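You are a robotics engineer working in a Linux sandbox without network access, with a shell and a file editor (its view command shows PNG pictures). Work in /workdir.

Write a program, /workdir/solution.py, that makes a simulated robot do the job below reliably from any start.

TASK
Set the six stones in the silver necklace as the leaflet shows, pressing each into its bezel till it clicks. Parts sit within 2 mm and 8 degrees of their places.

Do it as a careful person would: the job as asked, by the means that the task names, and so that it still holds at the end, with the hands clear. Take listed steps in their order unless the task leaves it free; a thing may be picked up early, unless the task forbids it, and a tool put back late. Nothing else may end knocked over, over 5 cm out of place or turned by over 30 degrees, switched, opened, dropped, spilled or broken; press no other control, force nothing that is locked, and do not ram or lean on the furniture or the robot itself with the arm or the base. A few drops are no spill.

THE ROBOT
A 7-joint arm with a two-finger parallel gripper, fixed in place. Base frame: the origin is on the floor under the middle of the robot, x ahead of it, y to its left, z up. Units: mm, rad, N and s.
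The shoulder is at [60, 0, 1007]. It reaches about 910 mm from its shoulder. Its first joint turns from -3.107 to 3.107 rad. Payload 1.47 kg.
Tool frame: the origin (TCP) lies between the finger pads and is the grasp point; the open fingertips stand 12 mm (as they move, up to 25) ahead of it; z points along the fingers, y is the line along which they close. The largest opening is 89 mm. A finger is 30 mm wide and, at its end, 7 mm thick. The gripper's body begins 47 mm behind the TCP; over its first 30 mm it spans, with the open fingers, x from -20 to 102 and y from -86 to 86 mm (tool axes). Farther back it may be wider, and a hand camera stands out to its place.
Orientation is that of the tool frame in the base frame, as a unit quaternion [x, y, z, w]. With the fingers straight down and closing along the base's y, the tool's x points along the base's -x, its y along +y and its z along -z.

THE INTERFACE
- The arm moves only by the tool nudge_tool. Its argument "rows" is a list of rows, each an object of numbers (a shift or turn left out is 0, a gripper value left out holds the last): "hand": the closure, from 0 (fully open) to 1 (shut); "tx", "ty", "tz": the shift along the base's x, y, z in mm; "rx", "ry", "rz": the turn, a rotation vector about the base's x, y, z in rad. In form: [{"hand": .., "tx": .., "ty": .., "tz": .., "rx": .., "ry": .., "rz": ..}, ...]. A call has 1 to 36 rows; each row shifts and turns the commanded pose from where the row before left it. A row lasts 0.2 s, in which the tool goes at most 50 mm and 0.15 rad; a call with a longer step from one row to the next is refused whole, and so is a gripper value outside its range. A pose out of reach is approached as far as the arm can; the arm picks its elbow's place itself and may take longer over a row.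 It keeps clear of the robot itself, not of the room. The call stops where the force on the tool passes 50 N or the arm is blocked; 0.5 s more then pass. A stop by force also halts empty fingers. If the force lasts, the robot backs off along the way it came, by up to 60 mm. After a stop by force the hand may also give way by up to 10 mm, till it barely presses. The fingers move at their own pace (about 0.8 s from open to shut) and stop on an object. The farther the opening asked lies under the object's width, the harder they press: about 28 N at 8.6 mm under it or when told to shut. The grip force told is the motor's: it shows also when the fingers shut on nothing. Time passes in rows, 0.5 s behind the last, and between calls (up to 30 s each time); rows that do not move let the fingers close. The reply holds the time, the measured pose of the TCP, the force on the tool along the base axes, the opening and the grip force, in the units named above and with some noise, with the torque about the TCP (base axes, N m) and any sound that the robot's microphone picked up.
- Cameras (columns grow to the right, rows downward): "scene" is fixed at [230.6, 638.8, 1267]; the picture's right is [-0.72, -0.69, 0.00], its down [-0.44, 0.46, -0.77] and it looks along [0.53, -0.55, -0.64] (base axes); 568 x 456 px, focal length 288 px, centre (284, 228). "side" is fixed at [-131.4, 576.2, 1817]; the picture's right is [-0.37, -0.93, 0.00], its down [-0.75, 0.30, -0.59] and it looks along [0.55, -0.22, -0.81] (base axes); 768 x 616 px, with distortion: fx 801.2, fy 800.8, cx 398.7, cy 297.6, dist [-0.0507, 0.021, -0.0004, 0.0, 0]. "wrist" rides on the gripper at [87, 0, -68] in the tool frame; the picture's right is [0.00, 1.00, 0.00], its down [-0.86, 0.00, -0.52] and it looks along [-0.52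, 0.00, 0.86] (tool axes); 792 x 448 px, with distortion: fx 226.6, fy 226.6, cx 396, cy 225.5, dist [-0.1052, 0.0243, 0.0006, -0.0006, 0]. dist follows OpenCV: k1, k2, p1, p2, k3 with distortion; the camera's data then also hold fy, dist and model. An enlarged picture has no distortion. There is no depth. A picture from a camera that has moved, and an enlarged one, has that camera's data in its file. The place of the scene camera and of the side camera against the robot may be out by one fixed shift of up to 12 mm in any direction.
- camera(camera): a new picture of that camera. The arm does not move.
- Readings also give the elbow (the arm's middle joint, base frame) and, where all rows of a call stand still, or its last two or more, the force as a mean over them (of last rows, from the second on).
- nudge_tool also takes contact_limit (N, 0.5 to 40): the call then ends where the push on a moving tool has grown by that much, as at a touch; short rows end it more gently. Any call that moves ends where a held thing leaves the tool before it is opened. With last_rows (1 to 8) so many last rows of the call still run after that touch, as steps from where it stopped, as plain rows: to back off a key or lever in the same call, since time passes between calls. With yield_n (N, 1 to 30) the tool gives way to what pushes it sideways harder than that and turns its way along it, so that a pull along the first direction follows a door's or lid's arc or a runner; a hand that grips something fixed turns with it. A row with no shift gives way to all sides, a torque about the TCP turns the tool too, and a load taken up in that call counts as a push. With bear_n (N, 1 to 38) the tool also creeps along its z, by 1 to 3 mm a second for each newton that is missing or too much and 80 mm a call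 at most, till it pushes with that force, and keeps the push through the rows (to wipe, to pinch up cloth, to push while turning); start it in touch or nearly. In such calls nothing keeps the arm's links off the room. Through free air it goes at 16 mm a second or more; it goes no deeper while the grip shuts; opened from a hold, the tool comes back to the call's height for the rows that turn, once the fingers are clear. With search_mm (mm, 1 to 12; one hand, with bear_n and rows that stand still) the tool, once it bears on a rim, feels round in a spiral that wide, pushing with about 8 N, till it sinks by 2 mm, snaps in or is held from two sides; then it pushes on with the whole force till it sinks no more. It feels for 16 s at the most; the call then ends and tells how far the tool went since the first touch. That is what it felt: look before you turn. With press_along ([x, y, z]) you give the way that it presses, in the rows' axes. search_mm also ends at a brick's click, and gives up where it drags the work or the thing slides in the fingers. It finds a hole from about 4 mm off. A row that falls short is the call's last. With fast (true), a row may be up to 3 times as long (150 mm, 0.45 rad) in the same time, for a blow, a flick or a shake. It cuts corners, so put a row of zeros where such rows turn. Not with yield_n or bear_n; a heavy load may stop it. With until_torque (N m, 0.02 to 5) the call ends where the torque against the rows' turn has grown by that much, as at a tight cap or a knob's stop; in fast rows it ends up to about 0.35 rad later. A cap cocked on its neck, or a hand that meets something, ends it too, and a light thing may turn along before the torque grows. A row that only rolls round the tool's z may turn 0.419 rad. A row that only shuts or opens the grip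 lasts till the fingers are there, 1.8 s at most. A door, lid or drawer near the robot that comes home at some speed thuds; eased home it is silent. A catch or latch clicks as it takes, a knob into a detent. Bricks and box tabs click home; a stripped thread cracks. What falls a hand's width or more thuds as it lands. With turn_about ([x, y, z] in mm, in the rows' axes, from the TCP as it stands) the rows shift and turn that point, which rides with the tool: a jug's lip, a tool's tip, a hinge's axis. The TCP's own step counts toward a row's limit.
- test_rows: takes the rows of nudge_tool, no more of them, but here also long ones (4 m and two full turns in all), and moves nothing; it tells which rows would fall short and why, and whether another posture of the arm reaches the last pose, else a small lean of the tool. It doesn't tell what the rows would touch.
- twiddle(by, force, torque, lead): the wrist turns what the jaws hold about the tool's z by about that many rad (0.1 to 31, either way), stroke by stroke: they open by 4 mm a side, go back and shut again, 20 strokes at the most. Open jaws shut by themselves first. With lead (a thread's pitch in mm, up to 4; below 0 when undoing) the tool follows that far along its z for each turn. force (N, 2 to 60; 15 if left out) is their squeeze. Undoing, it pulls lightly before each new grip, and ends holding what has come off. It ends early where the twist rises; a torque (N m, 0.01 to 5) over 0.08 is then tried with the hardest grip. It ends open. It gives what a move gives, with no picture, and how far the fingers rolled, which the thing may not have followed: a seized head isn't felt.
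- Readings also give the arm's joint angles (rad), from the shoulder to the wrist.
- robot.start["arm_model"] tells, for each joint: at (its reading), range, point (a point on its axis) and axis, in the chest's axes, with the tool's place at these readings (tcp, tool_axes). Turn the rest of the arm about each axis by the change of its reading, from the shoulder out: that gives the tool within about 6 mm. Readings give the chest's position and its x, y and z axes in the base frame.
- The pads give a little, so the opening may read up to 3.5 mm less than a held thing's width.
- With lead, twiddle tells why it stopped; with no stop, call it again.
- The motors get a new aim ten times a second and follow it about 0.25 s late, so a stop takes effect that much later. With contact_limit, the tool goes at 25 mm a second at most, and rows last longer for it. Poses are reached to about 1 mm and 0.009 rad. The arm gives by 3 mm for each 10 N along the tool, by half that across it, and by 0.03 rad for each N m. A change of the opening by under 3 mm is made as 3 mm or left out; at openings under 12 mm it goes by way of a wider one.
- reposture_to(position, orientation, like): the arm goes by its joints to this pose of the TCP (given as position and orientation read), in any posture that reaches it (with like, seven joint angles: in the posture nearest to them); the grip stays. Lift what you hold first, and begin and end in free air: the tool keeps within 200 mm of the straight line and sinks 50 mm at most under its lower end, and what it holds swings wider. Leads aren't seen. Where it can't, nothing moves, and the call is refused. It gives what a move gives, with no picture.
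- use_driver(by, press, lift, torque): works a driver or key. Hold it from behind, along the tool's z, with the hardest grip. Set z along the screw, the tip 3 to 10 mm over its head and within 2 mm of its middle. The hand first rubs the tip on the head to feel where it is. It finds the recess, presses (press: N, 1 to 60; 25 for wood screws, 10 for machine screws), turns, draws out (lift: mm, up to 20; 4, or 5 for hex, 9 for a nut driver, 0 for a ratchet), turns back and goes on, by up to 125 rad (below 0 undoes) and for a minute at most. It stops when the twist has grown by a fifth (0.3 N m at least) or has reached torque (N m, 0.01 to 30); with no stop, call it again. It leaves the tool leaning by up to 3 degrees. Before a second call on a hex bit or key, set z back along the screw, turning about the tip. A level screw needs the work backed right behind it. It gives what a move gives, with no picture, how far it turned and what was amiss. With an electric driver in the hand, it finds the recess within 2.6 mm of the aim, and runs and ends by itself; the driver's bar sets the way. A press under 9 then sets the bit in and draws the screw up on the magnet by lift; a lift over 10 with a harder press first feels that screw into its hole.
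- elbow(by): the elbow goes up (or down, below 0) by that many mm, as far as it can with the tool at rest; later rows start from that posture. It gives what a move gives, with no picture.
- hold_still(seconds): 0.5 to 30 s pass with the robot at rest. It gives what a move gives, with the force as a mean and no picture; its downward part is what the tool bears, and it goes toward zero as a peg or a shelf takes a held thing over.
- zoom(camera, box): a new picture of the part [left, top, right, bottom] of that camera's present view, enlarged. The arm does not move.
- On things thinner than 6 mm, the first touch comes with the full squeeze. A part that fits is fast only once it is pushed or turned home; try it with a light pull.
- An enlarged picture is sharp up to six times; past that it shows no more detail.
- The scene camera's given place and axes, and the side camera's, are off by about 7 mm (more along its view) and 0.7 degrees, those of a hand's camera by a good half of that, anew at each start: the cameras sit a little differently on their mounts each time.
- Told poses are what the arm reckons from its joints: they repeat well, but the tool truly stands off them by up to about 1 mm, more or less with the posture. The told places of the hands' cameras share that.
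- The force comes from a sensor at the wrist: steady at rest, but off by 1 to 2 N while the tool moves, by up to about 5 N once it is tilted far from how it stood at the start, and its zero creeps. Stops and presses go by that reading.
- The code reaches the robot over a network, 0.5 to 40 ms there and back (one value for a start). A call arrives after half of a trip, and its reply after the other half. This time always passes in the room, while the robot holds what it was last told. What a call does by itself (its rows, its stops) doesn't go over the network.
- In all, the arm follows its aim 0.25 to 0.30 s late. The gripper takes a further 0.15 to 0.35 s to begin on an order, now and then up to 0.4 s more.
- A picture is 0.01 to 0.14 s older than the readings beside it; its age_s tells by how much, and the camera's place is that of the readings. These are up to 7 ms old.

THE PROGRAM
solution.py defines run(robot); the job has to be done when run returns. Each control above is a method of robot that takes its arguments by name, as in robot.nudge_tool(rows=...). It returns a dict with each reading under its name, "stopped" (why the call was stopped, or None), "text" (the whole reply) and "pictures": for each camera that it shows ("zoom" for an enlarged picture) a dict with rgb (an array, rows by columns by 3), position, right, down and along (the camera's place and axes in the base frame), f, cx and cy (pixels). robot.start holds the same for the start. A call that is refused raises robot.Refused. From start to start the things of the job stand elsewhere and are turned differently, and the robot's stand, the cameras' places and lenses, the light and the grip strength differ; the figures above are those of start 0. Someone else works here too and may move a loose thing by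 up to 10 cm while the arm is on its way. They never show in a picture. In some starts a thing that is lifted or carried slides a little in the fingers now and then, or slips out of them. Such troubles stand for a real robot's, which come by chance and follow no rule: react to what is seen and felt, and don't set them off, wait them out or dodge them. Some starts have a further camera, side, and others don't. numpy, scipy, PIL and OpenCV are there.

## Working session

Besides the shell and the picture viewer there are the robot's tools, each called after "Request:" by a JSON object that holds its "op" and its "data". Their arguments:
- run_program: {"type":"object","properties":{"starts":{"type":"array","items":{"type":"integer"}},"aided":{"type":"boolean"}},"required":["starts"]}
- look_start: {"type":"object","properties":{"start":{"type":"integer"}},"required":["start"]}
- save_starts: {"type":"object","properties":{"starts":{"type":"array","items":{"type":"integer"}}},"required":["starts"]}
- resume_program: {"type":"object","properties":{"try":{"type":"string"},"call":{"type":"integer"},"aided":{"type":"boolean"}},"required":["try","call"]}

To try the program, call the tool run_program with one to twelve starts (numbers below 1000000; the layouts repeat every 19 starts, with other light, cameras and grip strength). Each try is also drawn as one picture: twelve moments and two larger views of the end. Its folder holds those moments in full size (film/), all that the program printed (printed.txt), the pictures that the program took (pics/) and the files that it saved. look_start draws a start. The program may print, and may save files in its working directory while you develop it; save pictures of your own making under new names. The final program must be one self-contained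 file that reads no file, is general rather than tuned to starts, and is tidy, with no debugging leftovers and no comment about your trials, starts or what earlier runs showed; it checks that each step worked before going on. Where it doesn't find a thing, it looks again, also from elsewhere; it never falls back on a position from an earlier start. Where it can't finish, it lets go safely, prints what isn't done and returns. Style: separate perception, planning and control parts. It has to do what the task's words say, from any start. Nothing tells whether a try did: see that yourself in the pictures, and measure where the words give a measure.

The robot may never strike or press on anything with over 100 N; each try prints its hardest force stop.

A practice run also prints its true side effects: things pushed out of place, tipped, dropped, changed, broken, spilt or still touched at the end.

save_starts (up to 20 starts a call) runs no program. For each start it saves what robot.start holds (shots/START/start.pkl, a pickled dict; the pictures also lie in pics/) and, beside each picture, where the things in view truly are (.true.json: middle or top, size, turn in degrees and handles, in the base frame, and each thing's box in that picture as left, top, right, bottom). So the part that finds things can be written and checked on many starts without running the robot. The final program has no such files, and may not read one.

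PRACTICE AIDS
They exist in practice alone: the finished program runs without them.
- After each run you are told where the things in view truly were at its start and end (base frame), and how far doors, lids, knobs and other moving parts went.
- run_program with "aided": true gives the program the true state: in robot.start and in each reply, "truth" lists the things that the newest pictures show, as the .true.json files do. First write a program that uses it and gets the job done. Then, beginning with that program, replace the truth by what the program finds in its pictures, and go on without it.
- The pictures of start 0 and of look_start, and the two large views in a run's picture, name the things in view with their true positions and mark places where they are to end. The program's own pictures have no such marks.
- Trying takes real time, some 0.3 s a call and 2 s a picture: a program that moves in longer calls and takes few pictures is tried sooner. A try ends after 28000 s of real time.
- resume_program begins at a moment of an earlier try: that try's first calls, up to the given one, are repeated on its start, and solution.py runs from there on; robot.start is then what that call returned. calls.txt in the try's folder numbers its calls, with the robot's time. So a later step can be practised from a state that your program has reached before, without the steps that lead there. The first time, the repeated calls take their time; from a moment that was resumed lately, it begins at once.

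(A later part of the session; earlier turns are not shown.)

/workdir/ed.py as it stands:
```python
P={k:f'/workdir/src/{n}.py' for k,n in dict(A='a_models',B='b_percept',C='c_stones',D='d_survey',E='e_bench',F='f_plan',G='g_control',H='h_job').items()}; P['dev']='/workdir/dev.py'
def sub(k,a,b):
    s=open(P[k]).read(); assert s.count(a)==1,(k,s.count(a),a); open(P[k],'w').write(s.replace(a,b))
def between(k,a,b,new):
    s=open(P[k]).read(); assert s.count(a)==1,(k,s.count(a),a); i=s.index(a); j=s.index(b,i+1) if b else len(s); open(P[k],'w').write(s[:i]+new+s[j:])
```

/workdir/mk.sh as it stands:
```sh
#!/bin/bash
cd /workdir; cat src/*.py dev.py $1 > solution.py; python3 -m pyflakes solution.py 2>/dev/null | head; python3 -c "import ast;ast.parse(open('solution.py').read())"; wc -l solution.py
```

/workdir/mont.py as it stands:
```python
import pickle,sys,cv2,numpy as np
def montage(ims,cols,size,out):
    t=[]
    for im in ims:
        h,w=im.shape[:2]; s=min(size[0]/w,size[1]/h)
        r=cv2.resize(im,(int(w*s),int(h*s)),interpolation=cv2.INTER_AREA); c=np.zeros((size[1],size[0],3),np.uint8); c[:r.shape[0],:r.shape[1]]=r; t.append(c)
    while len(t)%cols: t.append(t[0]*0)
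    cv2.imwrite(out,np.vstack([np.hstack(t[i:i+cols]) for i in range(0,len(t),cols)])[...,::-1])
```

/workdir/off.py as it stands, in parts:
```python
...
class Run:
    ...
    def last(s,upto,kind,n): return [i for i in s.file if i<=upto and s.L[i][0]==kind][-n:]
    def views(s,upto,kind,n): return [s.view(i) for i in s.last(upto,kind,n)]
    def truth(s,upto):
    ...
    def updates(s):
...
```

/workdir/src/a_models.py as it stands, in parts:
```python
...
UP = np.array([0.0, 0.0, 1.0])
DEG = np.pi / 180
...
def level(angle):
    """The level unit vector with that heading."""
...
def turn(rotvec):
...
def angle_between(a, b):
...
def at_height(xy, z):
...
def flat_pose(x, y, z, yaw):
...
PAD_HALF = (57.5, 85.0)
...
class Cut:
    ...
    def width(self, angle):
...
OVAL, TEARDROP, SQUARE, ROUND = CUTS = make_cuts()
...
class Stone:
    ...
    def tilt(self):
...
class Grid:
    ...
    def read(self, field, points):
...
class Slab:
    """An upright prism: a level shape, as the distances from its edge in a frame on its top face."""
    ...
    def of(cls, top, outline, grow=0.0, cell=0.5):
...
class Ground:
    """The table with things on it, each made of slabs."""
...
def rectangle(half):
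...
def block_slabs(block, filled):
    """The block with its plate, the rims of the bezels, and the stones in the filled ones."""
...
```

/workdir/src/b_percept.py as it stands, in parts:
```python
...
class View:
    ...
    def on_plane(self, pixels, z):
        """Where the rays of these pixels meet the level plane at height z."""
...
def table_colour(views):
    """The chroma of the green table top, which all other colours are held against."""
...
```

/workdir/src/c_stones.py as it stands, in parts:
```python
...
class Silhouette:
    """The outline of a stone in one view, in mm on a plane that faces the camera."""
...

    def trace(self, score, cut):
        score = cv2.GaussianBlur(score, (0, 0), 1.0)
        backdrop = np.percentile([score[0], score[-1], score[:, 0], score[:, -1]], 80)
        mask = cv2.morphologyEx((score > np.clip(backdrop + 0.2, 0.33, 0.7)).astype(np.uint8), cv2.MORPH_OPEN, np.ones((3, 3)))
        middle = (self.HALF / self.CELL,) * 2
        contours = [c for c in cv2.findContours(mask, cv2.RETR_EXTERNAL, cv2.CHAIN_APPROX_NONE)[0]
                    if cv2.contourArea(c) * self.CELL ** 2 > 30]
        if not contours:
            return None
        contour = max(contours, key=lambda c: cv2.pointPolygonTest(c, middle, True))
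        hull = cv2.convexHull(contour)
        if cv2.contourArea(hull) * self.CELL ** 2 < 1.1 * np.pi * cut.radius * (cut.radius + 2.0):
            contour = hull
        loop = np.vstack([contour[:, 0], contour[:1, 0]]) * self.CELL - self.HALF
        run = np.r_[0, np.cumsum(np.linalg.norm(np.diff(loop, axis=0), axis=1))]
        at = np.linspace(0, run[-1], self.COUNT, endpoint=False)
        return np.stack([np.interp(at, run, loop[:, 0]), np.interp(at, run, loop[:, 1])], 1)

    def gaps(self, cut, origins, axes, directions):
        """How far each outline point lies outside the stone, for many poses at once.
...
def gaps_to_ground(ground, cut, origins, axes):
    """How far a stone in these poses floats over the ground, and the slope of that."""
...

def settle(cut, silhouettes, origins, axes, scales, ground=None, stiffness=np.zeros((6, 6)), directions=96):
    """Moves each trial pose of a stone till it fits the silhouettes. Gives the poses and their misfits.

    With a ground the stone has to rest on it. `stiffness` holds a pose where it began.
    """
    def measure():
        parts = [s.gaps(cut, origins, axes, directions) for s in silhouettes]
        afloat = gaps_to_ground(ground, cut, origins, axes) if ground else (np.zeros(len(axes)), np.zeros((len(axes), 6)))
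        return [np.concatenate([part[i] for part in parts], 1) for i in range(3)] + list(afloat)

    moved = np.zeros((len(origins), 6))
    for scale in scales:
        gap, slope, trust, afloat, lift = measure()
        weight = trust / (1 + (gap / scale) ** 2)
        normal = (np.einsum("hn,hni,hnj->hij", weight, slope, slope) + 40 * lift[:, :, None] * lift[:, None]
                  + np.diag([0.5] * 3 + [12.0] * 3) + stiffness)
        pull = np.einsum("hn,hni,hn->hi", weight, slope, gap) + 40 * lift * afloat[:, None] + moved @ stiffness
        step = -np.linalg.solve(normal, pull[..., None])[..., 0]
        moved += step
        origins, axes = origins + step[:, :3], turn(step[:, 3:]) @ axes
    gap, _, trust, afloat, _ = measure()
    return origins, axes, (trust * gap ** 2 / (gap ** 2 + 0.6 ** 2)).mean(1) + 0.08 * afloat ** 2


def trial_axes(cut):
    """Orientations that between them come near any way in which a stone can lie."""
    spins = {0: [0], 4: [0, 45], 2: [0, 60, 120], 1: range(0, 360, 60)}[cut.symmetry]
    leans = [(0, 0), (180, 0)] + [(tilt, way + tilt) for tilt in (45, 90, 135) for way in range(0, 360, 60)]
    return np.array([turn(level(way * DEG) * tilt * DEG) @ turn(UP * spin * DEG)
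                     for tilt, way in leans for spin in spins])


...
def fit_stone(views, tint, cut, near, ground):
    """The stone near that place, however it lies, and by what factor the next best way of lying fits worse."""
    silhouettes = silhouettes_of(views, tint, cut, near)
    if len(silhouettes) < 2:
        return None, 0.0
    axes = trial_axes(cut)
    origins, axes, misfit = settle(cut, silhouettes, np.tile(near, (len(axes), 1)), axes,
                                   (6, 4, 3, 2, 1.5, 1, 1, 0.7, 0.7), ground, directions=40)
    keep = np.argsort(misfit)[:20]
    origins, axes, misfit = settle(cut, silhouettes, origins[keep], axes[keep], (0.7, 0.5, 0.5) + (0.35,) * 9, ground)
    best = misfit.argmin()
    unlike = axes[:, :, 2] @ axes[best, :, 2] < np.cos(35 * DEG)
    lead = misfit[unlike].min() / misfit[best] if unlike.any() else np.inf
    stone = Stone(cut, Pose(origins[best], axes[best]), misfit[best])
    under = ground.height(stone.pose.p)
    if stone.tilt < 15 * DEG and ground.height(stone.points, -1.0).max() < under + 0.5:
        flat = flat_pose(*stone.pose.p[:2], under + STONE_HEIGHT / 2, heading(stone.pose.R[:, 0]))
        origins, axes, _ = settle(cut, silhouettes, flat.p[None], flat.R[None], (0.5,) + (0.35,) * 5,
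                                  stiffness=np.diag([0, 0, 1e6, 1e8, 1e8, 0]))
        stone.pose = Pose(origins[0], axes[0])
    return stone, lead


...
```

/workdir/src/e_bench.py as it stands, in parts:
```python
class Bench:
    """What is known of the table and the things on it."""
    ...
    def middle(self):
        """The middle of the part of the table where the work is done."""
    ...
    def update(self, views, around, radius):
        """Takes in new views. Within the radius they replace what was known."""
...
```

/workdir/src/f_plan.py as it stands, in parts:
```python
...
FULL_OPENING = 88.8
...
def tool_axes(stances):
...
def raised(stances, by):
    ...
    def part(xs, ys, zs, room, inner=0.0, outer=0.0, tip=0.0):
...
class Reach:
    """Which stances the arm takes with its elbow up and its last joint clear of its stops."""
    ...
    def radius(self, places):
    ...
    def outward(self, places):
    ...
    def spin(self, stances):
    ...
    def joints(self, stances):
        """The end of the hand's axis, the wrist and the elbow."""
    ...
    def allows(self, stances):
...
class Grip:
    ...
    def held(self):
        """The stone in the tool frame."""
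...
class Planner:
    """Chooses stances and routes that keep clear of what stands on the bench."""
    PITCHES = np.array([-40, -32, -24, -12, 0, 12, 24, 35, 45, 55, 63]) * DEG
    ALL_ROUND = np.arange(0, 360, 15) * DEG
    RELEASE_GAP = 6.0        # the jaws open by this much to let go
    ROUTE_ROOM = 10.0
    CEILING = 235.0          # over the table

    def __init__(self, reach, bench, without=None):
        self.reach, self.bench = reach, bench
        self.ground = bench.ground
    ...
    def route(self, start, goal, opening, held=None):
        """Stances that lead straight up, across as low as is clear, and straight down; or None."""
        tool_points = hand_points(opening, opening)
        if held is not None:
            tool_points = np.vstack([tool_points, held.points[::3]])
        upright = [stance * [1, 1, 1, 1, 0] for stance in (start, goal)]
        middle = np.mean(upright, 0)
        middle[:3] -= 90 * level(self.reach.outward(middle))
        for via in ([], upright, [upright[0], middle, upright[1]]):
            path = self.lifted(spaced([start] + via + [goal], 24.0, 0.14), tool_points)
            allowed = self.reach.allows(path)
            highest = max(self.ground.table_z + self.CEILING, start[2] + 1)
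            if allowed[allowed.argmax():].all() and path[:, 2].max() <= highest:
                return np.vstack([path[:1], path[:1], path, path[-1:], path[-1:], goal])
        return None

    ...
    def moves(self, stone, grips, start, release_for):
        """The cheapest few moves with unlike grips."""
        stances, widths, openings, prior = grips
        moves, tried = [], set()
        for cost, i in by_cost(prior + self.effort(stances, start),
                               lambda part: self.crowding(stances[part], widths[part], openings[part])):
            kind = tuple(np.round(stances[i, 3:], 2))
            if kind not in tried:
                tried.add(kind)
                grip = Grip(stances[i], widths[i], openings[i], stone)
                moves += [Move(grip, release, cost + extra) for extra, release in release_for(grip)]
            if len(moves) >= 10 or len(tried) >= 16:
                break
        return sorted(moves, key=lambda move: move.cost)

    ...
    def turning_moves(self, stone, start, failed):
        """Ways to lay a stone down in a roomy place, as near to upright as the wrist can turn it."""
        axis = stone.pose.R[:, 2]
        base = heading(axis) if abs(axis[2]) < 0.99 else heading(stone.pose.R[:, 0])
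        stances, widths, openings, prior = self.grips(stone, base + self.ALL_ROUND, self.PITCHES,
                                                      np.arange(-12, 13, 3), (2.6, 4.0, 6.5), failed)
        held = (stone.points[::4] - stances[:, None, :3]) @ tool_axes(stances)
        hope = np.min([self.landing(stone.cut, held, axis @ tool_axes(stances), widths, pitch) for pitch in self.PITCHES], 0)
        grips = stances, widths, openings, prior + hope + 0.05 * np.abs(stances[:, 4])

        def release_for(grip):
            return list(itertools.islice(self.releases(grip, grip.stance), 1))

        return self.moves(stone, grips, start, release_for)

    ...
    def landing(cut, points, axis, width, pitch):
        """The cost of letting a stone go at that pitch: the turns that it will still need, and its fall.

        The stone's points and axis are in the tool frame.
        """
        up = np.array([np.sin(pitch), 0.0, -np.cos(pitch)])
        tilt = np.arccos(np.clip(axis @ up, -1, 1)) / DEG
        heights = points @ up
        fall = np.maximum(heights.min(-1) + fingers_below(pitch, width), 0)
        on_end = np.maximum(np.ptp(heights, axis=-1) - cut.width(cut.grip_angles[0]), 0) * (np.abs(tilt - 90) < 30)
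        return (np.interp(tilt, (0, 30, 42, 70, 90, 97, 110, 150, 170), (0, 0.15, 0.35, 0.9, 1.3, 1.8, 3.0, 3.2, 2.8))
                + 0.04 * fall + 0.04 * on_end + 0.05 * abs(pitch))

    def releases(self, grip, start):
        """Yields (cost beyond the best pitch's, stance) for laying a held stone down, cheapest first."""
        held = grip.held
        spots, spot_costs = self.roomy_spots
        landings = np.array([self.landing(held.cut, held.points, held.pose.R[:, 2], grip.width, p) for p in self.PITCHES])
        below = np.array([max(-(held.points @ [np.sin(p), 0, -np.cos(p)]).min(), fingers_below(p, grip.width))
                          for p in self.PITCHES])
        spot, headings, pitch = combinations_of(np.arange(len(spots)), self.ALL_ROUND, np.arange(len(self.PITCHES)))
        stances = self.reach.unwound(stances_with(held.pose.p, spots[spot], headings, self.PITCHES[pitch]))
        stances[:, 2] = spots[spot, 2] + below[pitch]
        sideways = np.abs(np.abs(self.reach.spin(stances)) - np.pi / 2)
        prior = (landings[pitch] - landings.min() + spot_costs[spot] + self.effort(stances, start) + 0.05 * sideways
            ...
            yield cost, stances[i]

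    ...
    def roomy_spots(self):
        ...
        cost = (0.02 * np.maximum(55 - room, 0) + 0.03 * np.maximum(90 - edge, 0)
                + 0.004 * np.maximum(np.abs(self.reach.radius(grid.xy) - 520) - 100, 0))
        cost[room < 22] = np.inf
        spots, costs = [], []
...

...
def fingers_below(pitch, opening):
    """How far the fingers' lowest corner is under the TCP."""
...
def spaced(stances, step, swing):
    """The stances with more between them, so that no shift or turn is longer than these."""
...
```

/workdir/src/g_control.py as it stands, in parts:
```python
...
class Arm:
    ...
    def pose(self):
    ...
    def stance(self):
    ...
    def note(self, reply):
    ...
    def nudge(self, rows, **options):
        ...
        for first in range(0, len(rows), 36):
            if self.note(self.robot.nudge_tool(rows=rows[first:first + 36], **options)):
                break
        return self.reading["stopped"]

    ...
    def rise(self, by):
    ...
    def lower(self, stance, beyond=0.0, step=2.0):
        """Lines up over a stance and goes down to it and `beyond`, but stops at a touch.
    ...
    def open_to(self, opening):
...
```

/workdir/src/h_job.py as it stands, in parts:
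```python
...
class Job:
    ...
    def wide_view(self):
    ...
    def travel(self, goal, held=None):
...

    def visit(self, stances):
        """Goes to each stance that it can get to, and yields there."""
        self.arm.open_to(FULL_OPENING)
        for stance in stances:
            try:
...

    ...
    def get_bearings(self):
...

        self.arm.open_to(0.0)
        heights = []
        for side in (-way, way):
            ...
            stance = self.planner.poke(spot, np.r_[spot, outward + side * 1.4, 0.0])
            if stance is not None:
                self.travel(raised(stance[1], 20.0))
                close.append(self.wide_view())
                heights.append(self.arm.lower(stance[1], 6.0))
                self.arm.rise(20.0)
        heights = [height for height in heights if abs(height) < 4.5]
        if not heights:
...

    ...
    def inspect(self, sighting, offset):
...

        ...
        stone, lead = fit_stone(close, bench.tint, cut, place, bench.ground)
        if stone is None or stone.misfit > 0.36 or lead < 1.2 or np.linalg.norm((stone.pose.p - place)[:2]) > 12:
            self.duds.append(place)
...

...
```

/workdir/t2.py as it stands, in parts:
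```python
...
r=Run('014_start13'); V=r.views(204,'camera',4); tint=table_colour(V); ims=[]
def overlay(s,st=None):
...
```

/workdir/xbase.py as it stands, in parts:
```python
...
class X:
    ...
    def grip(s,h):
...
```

```bash
cd /workdir && cp -r src src_v1 && python3 - <<'E'
from ed import *
between('C','    def trace(self, score, cut):','        middle = (self.HALF','''    def trace(self, score, cut):
        def border(image):
            return np.concatenate([image[0], image[-1], image[:, 0], image[:, -1]])

        score = cv2.GaussianBlur(score, (0, 0), 1.0)
        mask = score > np.clip(np.percentile(border(score), 80) + 0.2, 0.33, 0.7)
        if cut is ROUND:     # overexposure takes the colour out of a yellow stone
            red, green, blue = np.moveaxis(self.patch, -1, 0)
            palest = np.min(border(blue)[border(red) > 238], initial=300.0) - 25
            mask |= (red > 247) & (blue < green - 12) & (blue < palest)
        mask = cv2.morphologyEx(mask.astype(np.uint8), cv2.MORPH_OPEN, np.ones((3, 3)))
''')
between('C','def settle(','def trial_axes','''def settle(cut, silhouettes, origins, axes, scales, ground=None, directions=96):
    """Moves each trial pose of a stone till it fits the silhouettes. Gives the poses and their misfits.

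    With a ground the stone has to rest on it; without, it keeps its height and tilt. Each view may show
    the stone a little displaced, since the camera's place is not known exactly.
    """
    def measure():
        parts = [s.gaps(cut, origins + offsets[:, i], axes, directions) for i, s in enumerate(silhouettes)]
        gap, slope, trust = (np.concatenate([part[i] for part in parts], 1) for i in range(3))
        slope = np.concatenate([slope] + [slope[..., :3] * (view == i)[:, None] for i in range(count)], -1)
        afloat, lift = np.zeros(len(axes)), np.zeros((len(axes), len(hold)))
        if ground is not None:
            afloat, lift[:, :6] = gaps_to_ground(ground, cut, origins, axes)
        return gap, slope, trust, afloat, lift

    count = len(silhouettes)
    view, offsets = np.repeat(np.arange(count), Silhouette.COUNT), np.zeros((len(axes), count, 3))
    hold = np.r_[(0.5, 0.5, 0.5, 12, 12, 12) if ground else (0.5, 0.5, 1e6, 1e8, 1e8, 12), np.full(3 * count, 2.0)]
    for scale in scales:
        gap, slope, trust, afloat, lift = measure()
        weighted = np.swapaxes(slope * (trust / (1 + (gap / scale) ** 2))[..., None], 1, 2)
        normal = weighted @ slope + 40 * lift[:, :, None] * lift[:, None] + np.diag(hold)
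        pull = (weighted @ gap[..., None])[..., 0] + 40 * lift * afloat[:, None]
        pull[:, 6:] += hold[6:] * offsets.reshape(len(axes), -1)
        step = -np.linalg.solve(normal, pull[..., None])[..., 0]
        origins, axes = origins + step[:, :3], turn(step[:, 3:6]) @ axes
        offsets += step[:, 6:].reshape(offsets.shape)
    gap, _, trust, afloat, _ = measure()
    strain = 0.08 * afloat ** 2 + 0.02 * (offsets ** 2).sum(2).mean(1)
    return origins, axes, (trust * gap ** 2 / (gap ** 2 + 0.6 ** 2)).mean(1) + strain


''')
sub('C','''(0.5,) + (0.35,) * 5,
                                  stiffness=np.diag([0, 0, 1e6, 1e8, 1e8, 0]))''','''(1, 0.7, 0.5) + (0.35,) * 6)''')
E
cat > t_fits.py <<'E'
from off import *
import re
names=sys.argv[1:]; out=[]
for name in names:
    try: r=Run(name)
    except Exception as e: print(name,e); continue
    for m in re.finditer(r'\[ *(\d+) +\d+s\] fit_stone n(\d) (\w+ \w+) \[(.*?)\] tilt (\d+) yaw \S+ misfit (\S+) lead (\S+)',open(r.d+'/printed.txt').read()):
        call,n=int(m[1]),int(m[2]); cut=[c for c in CUTS if c.name==m[3]][0]; near=np.array(m[4].split(),float)
        T=r.truth(call); pad=[t for t in T if t['name']=='stone pad'][0]
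        ts=[t for t in r.L[r.last(call,'camera',1)[0]][2]['truth']+T if t['name'].startswith(cut.name)]
        t=min(ts,key=lambda t:np.linalg.norm(t['centre']-near))
        V=r.views(call,'camera',n); Z=r.views(call,'zoom',n); tint=table_colour(r.views(16,'camera',4))
        G=Ground(r.block.p[2]-22,[Slab.of(flat_pose(*pad['centre'][:2],r.block.p[2]-12,pad['yaw']*DEG),rectangle(PAD_HALF))]+block_slabs(r.block,[]))
        c=time.process_time(); st,lead=fit_stone(Z,tint,cut,near+[1,-1,1],G)
        print(name[4:],call,cut.name[:3],'true',t['tilt'],'old',m[5],m[6],m[7],'new %.0f %.2f %.1f'%(st.tilt/DEG,st.misfit,lead),st.pose.p-t['centre'],'%.1f'%(time.process_time()-c),'<<<' if abs(st.tilt/DEG-t['tilt'])>6 or lead<1.5 else '',flush=True)
E
(python3 t_fits.py 015_start{0,1,2,3,6,7} > /tmp/a.txt 2>&1 &  python3 t_fits.py 015_start{10,11,12,17,18} 014_start{13,15} > /tmp/b.txt 2>&1; wait); cat /tmp/a.txt /tmp/b.txt | cut -c6-100
```

```text
0 59 blu true 180 old 174 0.19 1.5 new 179 0.04 4.1 [-0.16 -0.35 -0.08] 0.6 
0 95 blu true 90 old 86 0.20 2.1 new 90 0.13 1.7 [-0.57 -0.04  0.11] 0.6 
0 131 yel true 90 old 93 0.26 1.2 new 92 0.05 4.7 [ 0.17 -0.08 -0.54] 0.4 
0 149 yel true 90 old 96 0.32 1.1 new 91 0.05 3.8 [-0.18  0.02 -0.56] 0.5 
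0 167 yel true 90 old 93 0.27 1.2 new 91 0.10 2.6 [ 0.35 -0.3  -0.55] 0.4 
0 185 yel true 90 old 165 0.33 1.1 new 91 0.06 2.9 [-0.23 -0.04 -0.58] 0.5 
0 203 yel true 90 old 91 0.28 1.2 new 91 0.06 3.2 [ 0.25 -0.01 -0.56] 0.5 
1 59 red true 180 old 177 0.08 3.7 new 178 0.05 3.8 [-0.49  0.93  0.15] 1.1 
1 95 red true 180 old 178 0.06 inf new 180 0.04 inf [-0.19  0.67  0.16] 1.1 
1 131 red true 180 old 177 0.06 4.7 new 179 0.04 4.6 [0.32 0.99 0.16] 1.2 
1 167 red true 180 old 178 0.06 inf new 180 0.04 inf [-0.07  0.91  0.16] 1.1 
1 203 red true 180 old 178 0.06 5.0 new 177 0.04 5.3 [0.12 0.9  0.16] 1.1 
1 239 yel true 180 old 180 0.07 3.5 new 179 0.03 6.2 [0.2  1.34 0.18] 0.4 
1 275 yel true 90 old 84 0.23 1.2 new 87 0.16 1.3 [-0.47  2.12 -0.01] 0.4 <<<
1 311 blu true 29 old 31 0.14 5.0 new 31 0.13 2.8 [-0.51  1.46  2.06] 0.7 
2 59 gre true 180 old 175 0.13 2.6 new 179 0.07 3.3 [ 0.15 -0.29  0.12] 0.6 
2 95 gre true 180 old 171 0.21 1.7 new 178 0.14 1.8 [ 0.84 -0.34  0.12] 0.6 
2 132 gre true 180 old 173 0.23 1.6 new 176 0.17 1.7 [ 0.53 -0.83  0.12] 0.4 
2 168 gre true 180 old 177 0.11 3.1 new 180 0.04 6.0 [ 0.55 -0.26  0.12] 0.6 
2 205 gre true 180 old 173 0.17 2.0 new 177 0.13 2.0 [ 0.14 -1.15  0.11] 0.4 
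2 241 gre true 90 old 86 0.15 2.3 new 88 0.11 1.9 [ 0.49 -0.91 -0.12] 0.5 
2 277 red true 33 old 31 0.15 2.6 new 30 0.14 1.7 [ 0.08 -0.94  0.98] 1.1 
3 59 blu true 180 old 178 0.12 inf new 179 0.11 2.3 [-0.02  0.77 -0.14] 0.6 
3 95 blu true 180 old 178 0.08 3.0 new 179 0.05 3.5 [-0.14  0.95 -0.14] 0.7 
3 132 blu true 90 old 89 0.10 3.2 new 90 0.06 3.2 [-0.7   0.96  0.06] 0.7 
3 168 gre true 180 old 178 0.44 1.3 new 179 0.40 1.4 [-0.54  1.07 -0.13] 0.5 <<<
3 186 gre true 180 old 180 0.27 1.8 new 177 0.23 1.8 [-0.26  1.4  -0.13] 0.5 
3 211 gre true 180 old 179 0.25 1.8 new 178 0.21 1.8 [-0.34  1.25 -0.13] 0.4 
3 248 gre true 90 old 93 0.15 2.0 new 92 0.07 2.9 [-0.1   0.33 -0.57] 0.4 
3 285 gre true 0 old 0 0.12 4.0 new 0 0.07 2.6 [ 0.16  0.86 -0.15] 0.4 
3 303 gre true 180 old 179 0.06 5.0 new 179 0.03 7.5 [ 0.03  0.78 -0.14] 0.6 
3 339 gre true 180 old 177 0.06 5.5 new 178 0.03 7.1 [-0.01  0.94 -0.13] 0.6 
3 376 gre true 90 old 86 0.17 1.4 new 90 0.05 3.4 [-0.16  0.33 -0.62] 0.6 
6 59 gre true 180 old 179 0.23 1.6 new 179 0.04 5.4 [-0.42  0.15  0.06] 0.5 
6 95 gre true 0 old 0 0.15 2.3 new 0 0.11 1.7 [-0.84  0.23  0.05] 0.6 
6 113 gre true 90 old 84 0.22 1.5 new 89 0.16 1.7 [-0.55  0.94 -0.27] 0.6 
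7 59 gre true 180 old 176 0.10 3.3 new 180 0.04 5.3 [0.39 2.06 0.13] 0.6 
7 96 gre true 0 old 0 0.18 2.3 new 0 0.17 1.6 [-0.17  2.14  0.1 ] 0.6 
7 114 yel true 122 old 117 0.15 1.8 new 118 0.09 2.6 [ 0.43  2.27 -0.42] 0.5 
7 139 yel true 90 old 87 0.12 1.9 new 88 0.04 2.8 [-0.6   1.56 -0.23] 0.5 
7 175 yel true 90 old 87 0.16 1.8 new 89 0.05 4.5 [-0.14  1.74 -0.27] 0.5 
7 211 yel true 0 old 0 0.11 4.7 new 0 0.07 3.1 [0.1  2.01 0.1 ] 0.5 
7 229 red true 29 old 29 0.20 1.7 new 26 0.10 1.4 [0.11 1.04 0.86] 1.1 <<<
10 59 gre true 180 old 0 0.30 1.1 new 179 0.05 2.5 [-1.57  0.99  0.43] 0.5 
10 77 gre true 180 old 0 0.32 1.3 new 178 0.05 2.2 [-1.74  1.25  0.43] 0.5 
10 92 yel true 122 old 123 0.19 1.5 new 120 0.07 3.6 [-1.79 -0.01 -0.14] 0.4 
10 128 yel true 0 old 0 0.10 5.6 new 0 0.07 4.0 [-2.48  1.07  0.5 ] 0.4 
11 59 yel true 90 old 84 0.19 1.5 new 87 0.08 2.7 [ 0.4   0.28 -0.32] 0.5 
11 97 gre true 34 old 34 0.18 1.5 new 35 0.11 2.0 [ 0.3  -0.76  0.63] 0.5 
11 133 red true 32 old 31 0.23 inf new 32 0.13 3.0 [-0.52 -0.53  1.29] 1.0 
12 59 red true 180 old 178 0.11 inf new 179 0.08 2.7 [-0.74  0.65  0.11] 1.2 
12 95 red true 180 old 176 0.15 2.0 new 178 0.11 inf [0.07 0.43 0.11] 1.0 
12 132 red true 180 old 179 0.12 2.4 new 179 0.04 5.0 [0.25 0.33 0.12] 1.1 
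12 168 red true 180 old 177 0.10 3.2 new 179 0.04 6.6 [-0.31  0.53  0.11] 1.0 
12 205 red true 180 old 178 0.16 1.7 new 179 0.11 2.2 [ 0.31 -0.15  0.1 ] 1.1 
12 242 gre true 180 old 178 0.20 1.9 new 180 0.08 3.4 [0.25 0.03 0.13] 0.6 
12 267 gre true 180 old 176 0.13 2.3 new 178 0.03 7.5 [0.42 0.76 0.13] 0.5 
12 304 gre true 180 old 176 0.20 1.9 new 179 0.09 2.6 [0.61 0.7  0.1 ] 0.5 
12 340 gre true 90 old 88 0.16 2.4 new 89 0.07 2.3 [ 0.51  0.08 -0.27] 0.5 
12 376 blu true 42 old 40 0.25 2.8 new 56 0.19 inf [ 0.82 -0.33  0.86] 0.7 <<<
17 59 yel true 157 old 162 0.13 1.8 new 161 0.08 1.6 [ 0.19  1.67 -0.83] 0.3 
17 95 yel true 180 old 176 0.13 2.5 new 180 0.06 3.1 [-0.43  1.28  0.05] 0.3 
17 132 yel true 90 old 84 0.15 1.7 new 87 0.06 2.8 [ 0.22  1.47 -0.05] 0.3 
17 168 red true 28 old 26 0.14 3.1 new 26 0.08 4.0 [-0.68  0.53  0.32] 1.1 
17 204 blu true 26 old 27 0.18 inf new 28 0.14 inf [-0.23  0.9   1.32] 0.6 
18 59 red true 180 old 179 0.07 inf new 179 0.04 inf [-0.4  -0.14  0.11] 1.0 
18 96 red true 90 old 86 0.19 1.8 new 90 0.11 2.1 [-0.92 -1.01 -0.16] 1.0 
18 132 red true 0 old 0 0.11 inf new 0 0.07 inf [-0.65 -0.9   0.1 ] 1.1 
18 150 gre true 180 old 179 0.06 5.2 new 178 0.03 7.6 [-1.12 -0.86  0.12] 0.4 
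18 180 gre true 0 old 0 0.09 6.2 new 0 0.07 2.5 [-0.23 -0.8   0.1 ] 0.4 
13 61 blu true 0 old 0 0.17 inf new 0 0.10 inf [0.38 0.09 0.2 ] 0.7 
13 112 red true 0 old 0 0.14 2.6 new 0 0.08 2.4 [0.44 0.66 0.2 ] 1.1 
13 152 red true 0 old 0 0.12 inf new 0 0.07 inf [ 0.23 -0.15  0.2 ] 1.2 
13 204 gre true 180 old 177 0.21 1.6 new 179 0.07 3.2 [0.23 0.5  0.19] 0.6 
13 231 gre true 180 old 176 0.22 1.6 new 177 0.12 2.0 [-0.05  0.39  0.19] 0.6 
13 267 gre true 180 old 177 0.09 3.5 new 179 0.04 5.1 [-0.31 -0.03  0.21] 0.6 
13 284 gre true 180 old 174 0.12 2.7 new 177 0.04 5.8 [0.1  0.08 0.22] 0.6 
13 320 gre true 90 old 96 0.29 1.5 new 90 0.13 1.9 [ 0.16  0.01 -0.29] 0.6 
13 337 gre true 90 old 87 0.12 2.1 new 88 0.06 2.6 [ 0.41 -0.22 -0.1 ] 0.6 
13 373 gre true 0 old 0 0.14 2.8 new 0 0.09 2.4 [0.33 0.19 0.2 ] 0.6 
13 409 gre true 0 old 0 0.14 3.0 new 0 0.08 2.4 [-0.18 -0.18  0.2 ] 0.6 
13 457 gre true 0 old 0 0.11 4.4 new 0 0.06 2.5 [-0.06 -0.23  0.2 ] 0.6 
13 505 yel true 0 old 9 0.15 2.0 new 0 0.12 2.1 [0.26 0.78 0.2 ] 0.4 
13 541 yel true 0 old 0 0.12 3.5 new 0 0.07 2.6 [-0.27  0.04  0.2 ] 0.5 
13 595 yel true 0 old 0 0.19 1.5 new 0 0.14 1.6 [-0.21 -0.18  0.2 ] 0.5 
15 62 blu true 0 old 7 0.14 inf new 0 0.10 inf [1.32 0.46 0.6 ] 0.7 
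15 98 blu true 0 old 0 0.14 inf new 0 0.08 3.7 [0.89 0.6  0.6 ] 0.7 
15 149 red true 0 old 4 0.15 inf new 0 0.05 inf [1.16 0.65 0.6 ] 1.1 
15 176 red true 0 old 0 0.14 inf new 0 0.06 4.1 [1.41 0.69 0.6 ] 0.8 
15 204 red true 0 old 4 0.09 inf new 0 0.05 5.7 [1.44 0.54 0.6 ] 0.7 
15 252 red true 180 old 177 0.15 2.1 new 179 0.05 2.9 [1.24 0.83 0.59] 1.0 
15 270 red true 180 old 173 0.12 2.3 new 179 0.05 2.9 [0.91 1.04 0.6 ] 1.0 
15 288 red true 180 old 176 0.15 2.0 new 179 0.08 2.6 [1.05 1.17 0.6 ] 1.0 
```

```bash
cd /workdir && cat > t5.py <<'E'
from t2 import *
ims=[]
for a in sys.argv[1:]:
    name,call,k=a.split(':'); call=int(call); r=Run(name); cut=[c for c in CUTS if c.name[0]==k][0]
    import re
    m=re.search(r'\[ *%d +\d+s\] fit_stone n(\d) (\w+ \w+) \[(.*?)\]'%call,open(r.d+'/printed.txt').read()); near=np.array(m[3].split(),float); n=int(m[1])
    pad=[t for t in r.truth(call) if t['name']=='stone pad'][0]
    Z=r.views(call,'zoom',n); tint=table_colour(r.views(16,'camera',4))
    G=Ground(r.block.p[2]-22,[Slab.of(flat_pose(*pad['centre'][:2],r.block.p[2]-12,pad['yaw']*DEG),rectangle(PAD_HALF))]+block_slabs(r.block,[]))
    st,lead=fit_stone(Z,tint,cut,near,G); print(st.tilt/DEG,st.misfit,lead)
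    ims+=[overlay(Silhouette(v,tint,cut,near),st) for v in Z]+[np.zeros((9,9,3),np.uint8)]*(4-n)
montage(ims,4,(330,330),'v/m.png')
E
python3 t5.py 015_start12:376:b 015_start3:168:g 015_start1:275:y
```

```text
55.819554405382895 0.18326213959709045 2.7027828428425495
178.01966765811667 0.4069643955763278 1.3530420732261834
87.0366890634768 0.15777554251177398 1.3666493267907176
```

View /workdir/v/m.png

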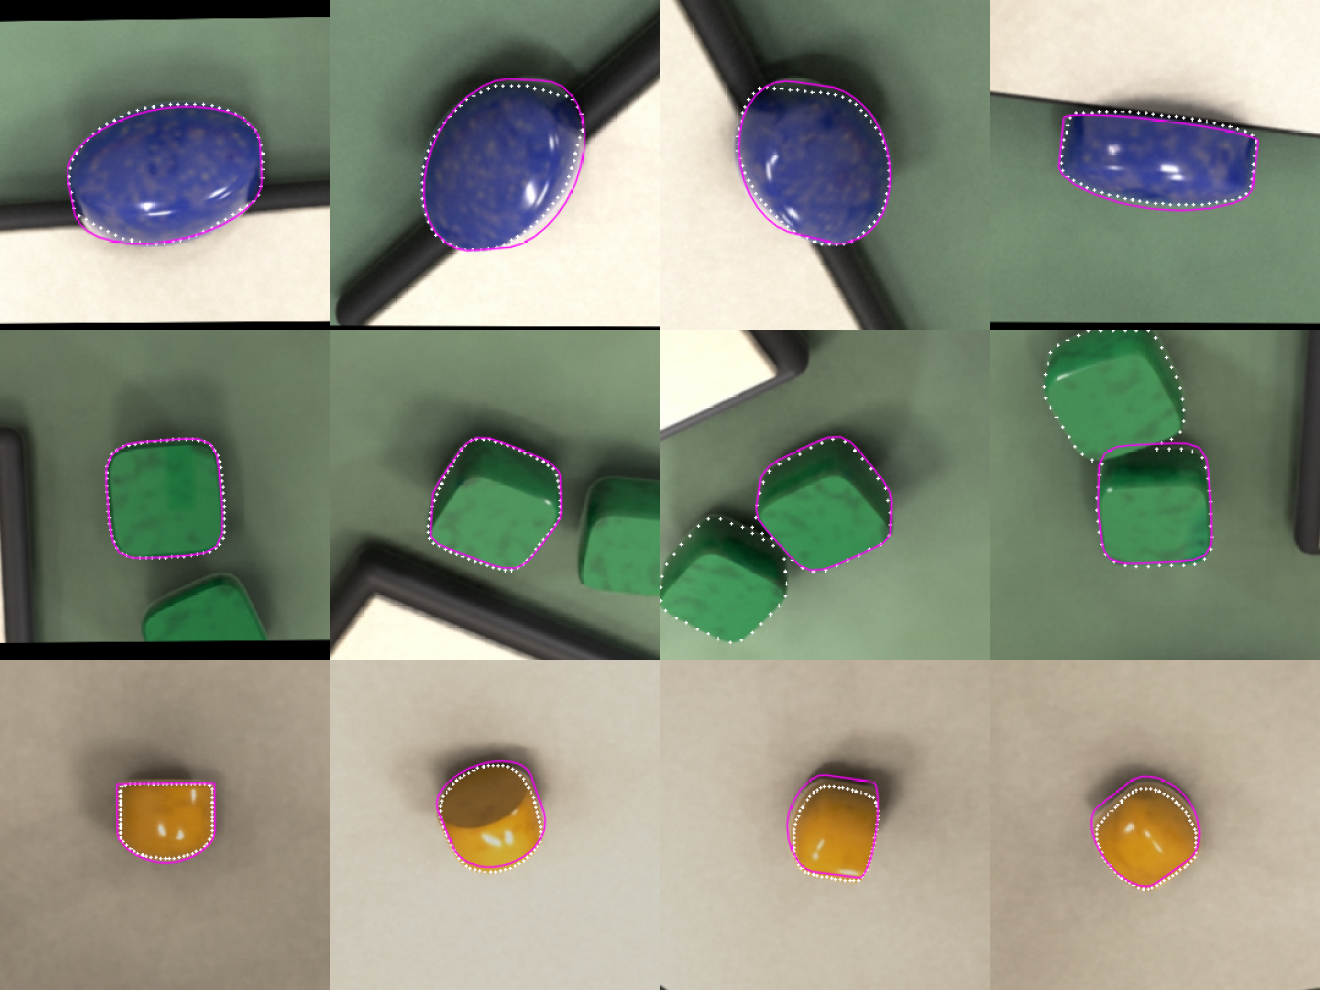

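```bash
cd /workdir && python3 - <<'E'
from off import *
R=Reach(np.array([60,0,1007.]))
def st(x,y,z,spin,p): return np.array([x,y,z,R.outward(np.array([x,y,z]))+spin*DEG,p*DEG])
a,b=st(347.2,-162.4,796.1,92,0),st(322.5,-82,798.3,-111,12)
P=spaced([a,b],24,.14); print(R.allows(P).astype(int)); e,w,el=R.joints(P); print(R.radius(w).round(0))
for r in (300,340,380,420,600,650,700,720): print(r,[''.join(str(int(R.allows(st(60+r,0,z,s,0)))) for s in range(-150,151,30)) for z in (770,850,930)])
E
```

```text
[1 1 1 1 1 1 1 1 1 0 0 0 0 0 0 0 0 0 0 0 0 0 0 1 1]
[254. 251. 248. 244. 240. 235. 230. 224. 219. 213. 208. 204. 200. 196. 194. 193. 192. 193. 195. 198. 202. 206. 211. 217. 223.]
300 ['11111111111', '11111111111', '11111111111']
340 ['11111111111', '11111111111', '11111111111']
380 ['11111111111', '11111111111', '11111111111']
420 ['11111111111', '11111111111', '11111111111']
600 ['11111111111', '11111111111', '11111111111']
650 ['11111111111', '11111111111', '11111111111']
700 ['11111111111', '11111111111', '00000000000']
720 ['00000000000', '00000000000', '00000000000']
```

```bash
cd /workdir && python3 - <<'E'
from ed import *
sub('F',"        middle[:3] -= 90 * level(self.reach.outward(middle))\n","""        radius = self.reach.radius(middle)
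        middle[:3] += (np.clip(radius, 370, 580) - radius) * level(self.reach.outward(middle))
""")
sub('F',"PITCHES = np.array([-40, -32, -24, -12, 0, 12, 24, 35, 45, 55, 63]) * DEG","PITCHES = np.array([-40, -33, -29, -25, -21, -12, 0, 12, 24, 35, 45, 55, 62, 66]) * DEG")
sub('F',"kind = tuple(np.round(stances[i, 3:], 2))","kind = round(stances[i, 3], 2), round(stances[i, 4] * 4)")
sub('F',"np.arange(-12, 13, 3), (2.6, 4.0, 6.5), failed)","np.arange(-12, 13, 2), (2.6, 3.3, 4.0, 6.5), failed)")
between('F','''        up = np.array([np.sin(pitch), 0.0, -np.cos(pitch)])''','    def releases','''        up = np.array([np.sin(pitch), 0.0, -np.cos(pitch)])
        tilt = np.arccos(np.clip(axis @ up, -1, 1)) / DEG
        heights = points @ up
        fall = np.maximum(heights.min(-1) + fingers_below(pitch, width) + 0.8, 0)
        on_end = np.maximum(np.ptp(heights, axis=-1) - cut.width(cut.grip_angles[0]) - 1.5, 0)
        teeters = np.minimum(0.25 * fall + 0.1 * on_end, 0.8) * (np.abs(tilt - 80) < 25)
        turns = np.interp(tilt, (0, 30, 42, 55, 65, 82, 91, 96, 101, 108, 170),
                          (0, 0.12, 0.25, 0.7, 1.9, 1.9, 1.35, 1.35, 1.9, 3.0, 2.9))
        return turns + teeters + 0.04 * fall + 0.05 * abs(pitch)

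''')
sub('F','''        The stone's points and axis are in the tool frame.
''','''        The stone's points and axis are in the tool frame. On its side a stone stays only if it is set
        down gently; else it rolls on to its dome.
''')
sub('F','''                + 0.004 * np.maximum(np.abs(self.reach.radius(grid.xy) - 520) - 100, 0))''','''                + 0.004 * np.maximum(np.abs(self.reach.radius(grid.xy) - 500) - 100, 0)
                + 0.003 * np.maximum(np.linalg.norm(grid.xy - self.bench.middle[:2], axis=-1) - 180, 0))''')
sub('H',"stone.misfit > 0.36","stone.misfit > 0.45")
sub('H','''            if stance is not None:
                self.travel(raised(stance[1], 20.0))
                close.append(self.wide_view())
                heights.append(self.arm.lower(stance[1], 6.0))
                self.arm.rise(20.0)
''','''            for above in self.visit([raised(stance[1], 20.0)] if stance else [], 0.0):
                close.append(self.wide_view())
                heights.append(self.arm.lower(raised(above, -20.0), 6.0))
                self.arm.rise(20.0)
''')
sub('H','''        self.arm.open_to(0.0)
        heights = []''','''        heights = []''')
sub('H','''    def visit(self, stances):
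        """Goes to each stance that it can get to, and yields there."""
        self.arm.open_to(FULL_OPENING)
''','''    def visit(self, stances, opening=FULL_OPENING):
        """Goes to each stance that it can get to, and yields there."""
        self.arm.open_to(opening)
''')
E
cat > t6.py <<'E'
from off import *
def bench_of(name,call):
    r=Run(name); W=r.views(16,'camera',4); b=Bench(r.block,W); b.update(W,r.block.p,440)
    for c,n,rad in r.updates()[1:]:
        if c<=call:
            V=r.views(c,'camera',n); Z=r.views(c,'zoom',1)[0]
            around=Z.on_plane(np.array([Z.rgb.shape[1::-1]])/2,736.)[0] if rad<300 else at_height(b.pad.p,730)
            b.update(V,around,rad)
    return r,b
def fs(s): return f"({s[0]:.1f},{s[1]:.1f},{s[2]:.1f} spin {RE.spin(s)/DEG:.0f} pitch {s[4]/DEG:.0f})"
RE=Reach(np.array([60,0,1007.]))
def show(ms):
    for m in ms:
        g=m.grip; up=tool_axes(m.release)[2]
        print(f"cost {m.cost:.2f} grip {fs(g.stance)} w {g.width:.1f}/{g.opening:.1f} held {g.held.pose.p} -> {fs(m.release)} tilt {angle_between(tool_axes(m.release) @ g.held.pose.R[:, 2], UP) / DEG:.0f} fall {(g.held.points @ up).min() + fingers_below(m.release[4], g.width):.1f}")
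if __name__=='__main__':
  for a in sys.argv[1:]:
    name,call,k=a.split(':'); call=int(call); r,b=bench_of(name,call); cut=[c for c in CUTS if c.name[0]==k][0]
    import re
    m=re.search(r'\[ *%d +\d+s\] fit_stone n(\d) (\w+ \w+) \[(.*?)\]'%call,open(r.d+'/printed.txt').read()); near=np.array(m[3].split(),float); n=int(m[1])
    st,lead=fit_stone(r.views(call,'zoom',n),b.tint,cut,near,b.ground)
    c=time.process_time(); P=Planner(RE,b,st); ms=P.turning_moves(st,np.r_[near+UP*150,0.5,0],[]); print(a,st.tilt/DEG,time.process_time()-c); show(ms[:3])
E
python3 t6.py 015_start1:95:r 015_start2:95:g 015_start0:59:b 015_start17:95:y 015_start3:168:g
```

```text
015_start1:95:r 179.43549015435104 1.0054423700000008
cost 1.66 grip (569.6,62.7,759.7 spin 76 pitch -21) w 27.0/39.0 held [-5.72 -0.01 27.46] -> (574.6,69.5,756.1 spin 67 pitch 66) tilt 94 fall -2.4
cost 1.72 grip (569.6,62.7,760.8 spin 76 pitch -25) w 27.0/39.0 held [-3.3  -0.01 28.69] -> (580.5,67.7,756.1 spin 83 pitch 62) tilt 94 fall -1.3
cost 1.77 grip (566.0,32.7,759.7 spin -101 pitch -21) w 27.0/39.0 held [-5.62  0.01 27.42] -> (574.6,69.5,756.0 spin 67 pitch 66) tilt 92 fall -2.3
015_start2:95:g 177.4609903528792 1.0122969880000028
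cost 1.95 grip (543.4,410.4,759.9 spin -121 pitch -21) w 18.1/30.1 held [-5.87 -0.08 27.76] -> (423.0,175.6,755.3 spin -101 pitch 66) tilt 95 fall -1.6
cost 2.00 grip (525.7,423.0,759.9 spin 147 pitch -21) w 18.1/30.1 held [-5.86  0.08 27.76] -> (392.4,217.5,755.3 spin 87 pitch 66) tilt 95 fall -1.6
cost 2.12 grip (543.4,410.5,761.0 spin -121 pitch -25) w 18.1/30.1 held [-3.44 -0.08 29.  ] -> (560.0,400.5,755.3 spin 96 pitch 62) tilt 95 fall -0.4
015_start0:59:b 179.51222562365132 1.2004029610000018
cost 2.96 grip (750.0,319.6,760.8 spin 155 pitch -25) w 30.1/35.1 held [ 0.73  0.02 27.13] -> (489.1,266.0,754.5 spin 88 pitch 62) tilt 93 fall 0.2
cost 3.03 grip (751.3,319.6,761.5 spin 155 pitch -21) w 30.1/35.1 held [ 0.31  0.02 27.31] -> (489.1,266.0,754.8 spin 88 pitch 62) tilt 97 fall -0.3
cost 3.06 grip (751.6,322.1,761.6 spin 140 pitch -21) w 27.9/32.9 held [ 0.32  0.02 27.4 ] -> (452.8,257.2,754.2 spin 102 pitch 66) tilt 93 fall -0.8
015_start17:95:y 178.2778740948932 0.9962221080000049
cost 1.80 grip (511.6,439.4,760.4 spin 121 pitch -21) w 16.1/28.1 held [-5.82  0.04 28.37] -> (501.6,449.7,754.5 spin 89 pitch 66) tilt 94 fall -0.9
cost 1.87 grip (511.0,435.4,760.4 spin 136 pitch -21) w 16.1/28.1 held [-5.84  0.03 28.37] -> (501.6,449.8,754.5 spin 89 pitch 66) tilt 95 fall -0.9
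cost 1.88 grip (513.2,443.1,760.4 spin 105 pitch -21) w 16.1/28.1 held [-5.79  0.06 28.36] -> (501.5,449.7,754.4 spin 89 pitch 66) tilt 94 fall -0.8
015_start3:168:g 178.01966765811667 6.826983421999998
cost 3.03 grip (270.7,405.5,763.3 spin -59 pitch 45) w 18.1/30.1 held [-12.5    0.07  26.31] -> (217.8,363.5,758.6 spin -82 pitch -40) tilt 96 fall 8.1
cost 3.10 grip (265.2,405.1,760.7 spin 120 pitch -25) w 18.1/30.1 held [-3.38 -0.07 28.97] -> (213.0,358.4,755.0 spin 83 pitch 62) tilt 94 fall -0.3
cost 3.12 grip (272.6,405.6,764.1 spin 121 pitch -40) w 18.1/30.1 held [12.07 -0.07 26.69] -> (218.6,363.3,758.1 spin 99 pitch 45) tilt 96 fall 9.3
```

```bash
cd /workdir && python3 - <<'E'
from ed import *
sub('G','''            if self.note(self.robot.nudge_tool(rows=rows[first:first + 36], **options)):
                break''','''            if self.note(self.robot.nudge_tool(rows=rows[first:first + 36], **options)):
                break''')
sub('dev',"""-> {fs(m.release)} tilt {t:.0f}\"""","""-> {fs(m.release)} tilt {t:.0f} fall {(m.grip.held.points @ tool_axes(m.release)[2]).min() + fingers_below(m.release[4], m.grip.width):.1f}\"""")
E
./mk.sh
```

```text
1787 solution.py
```

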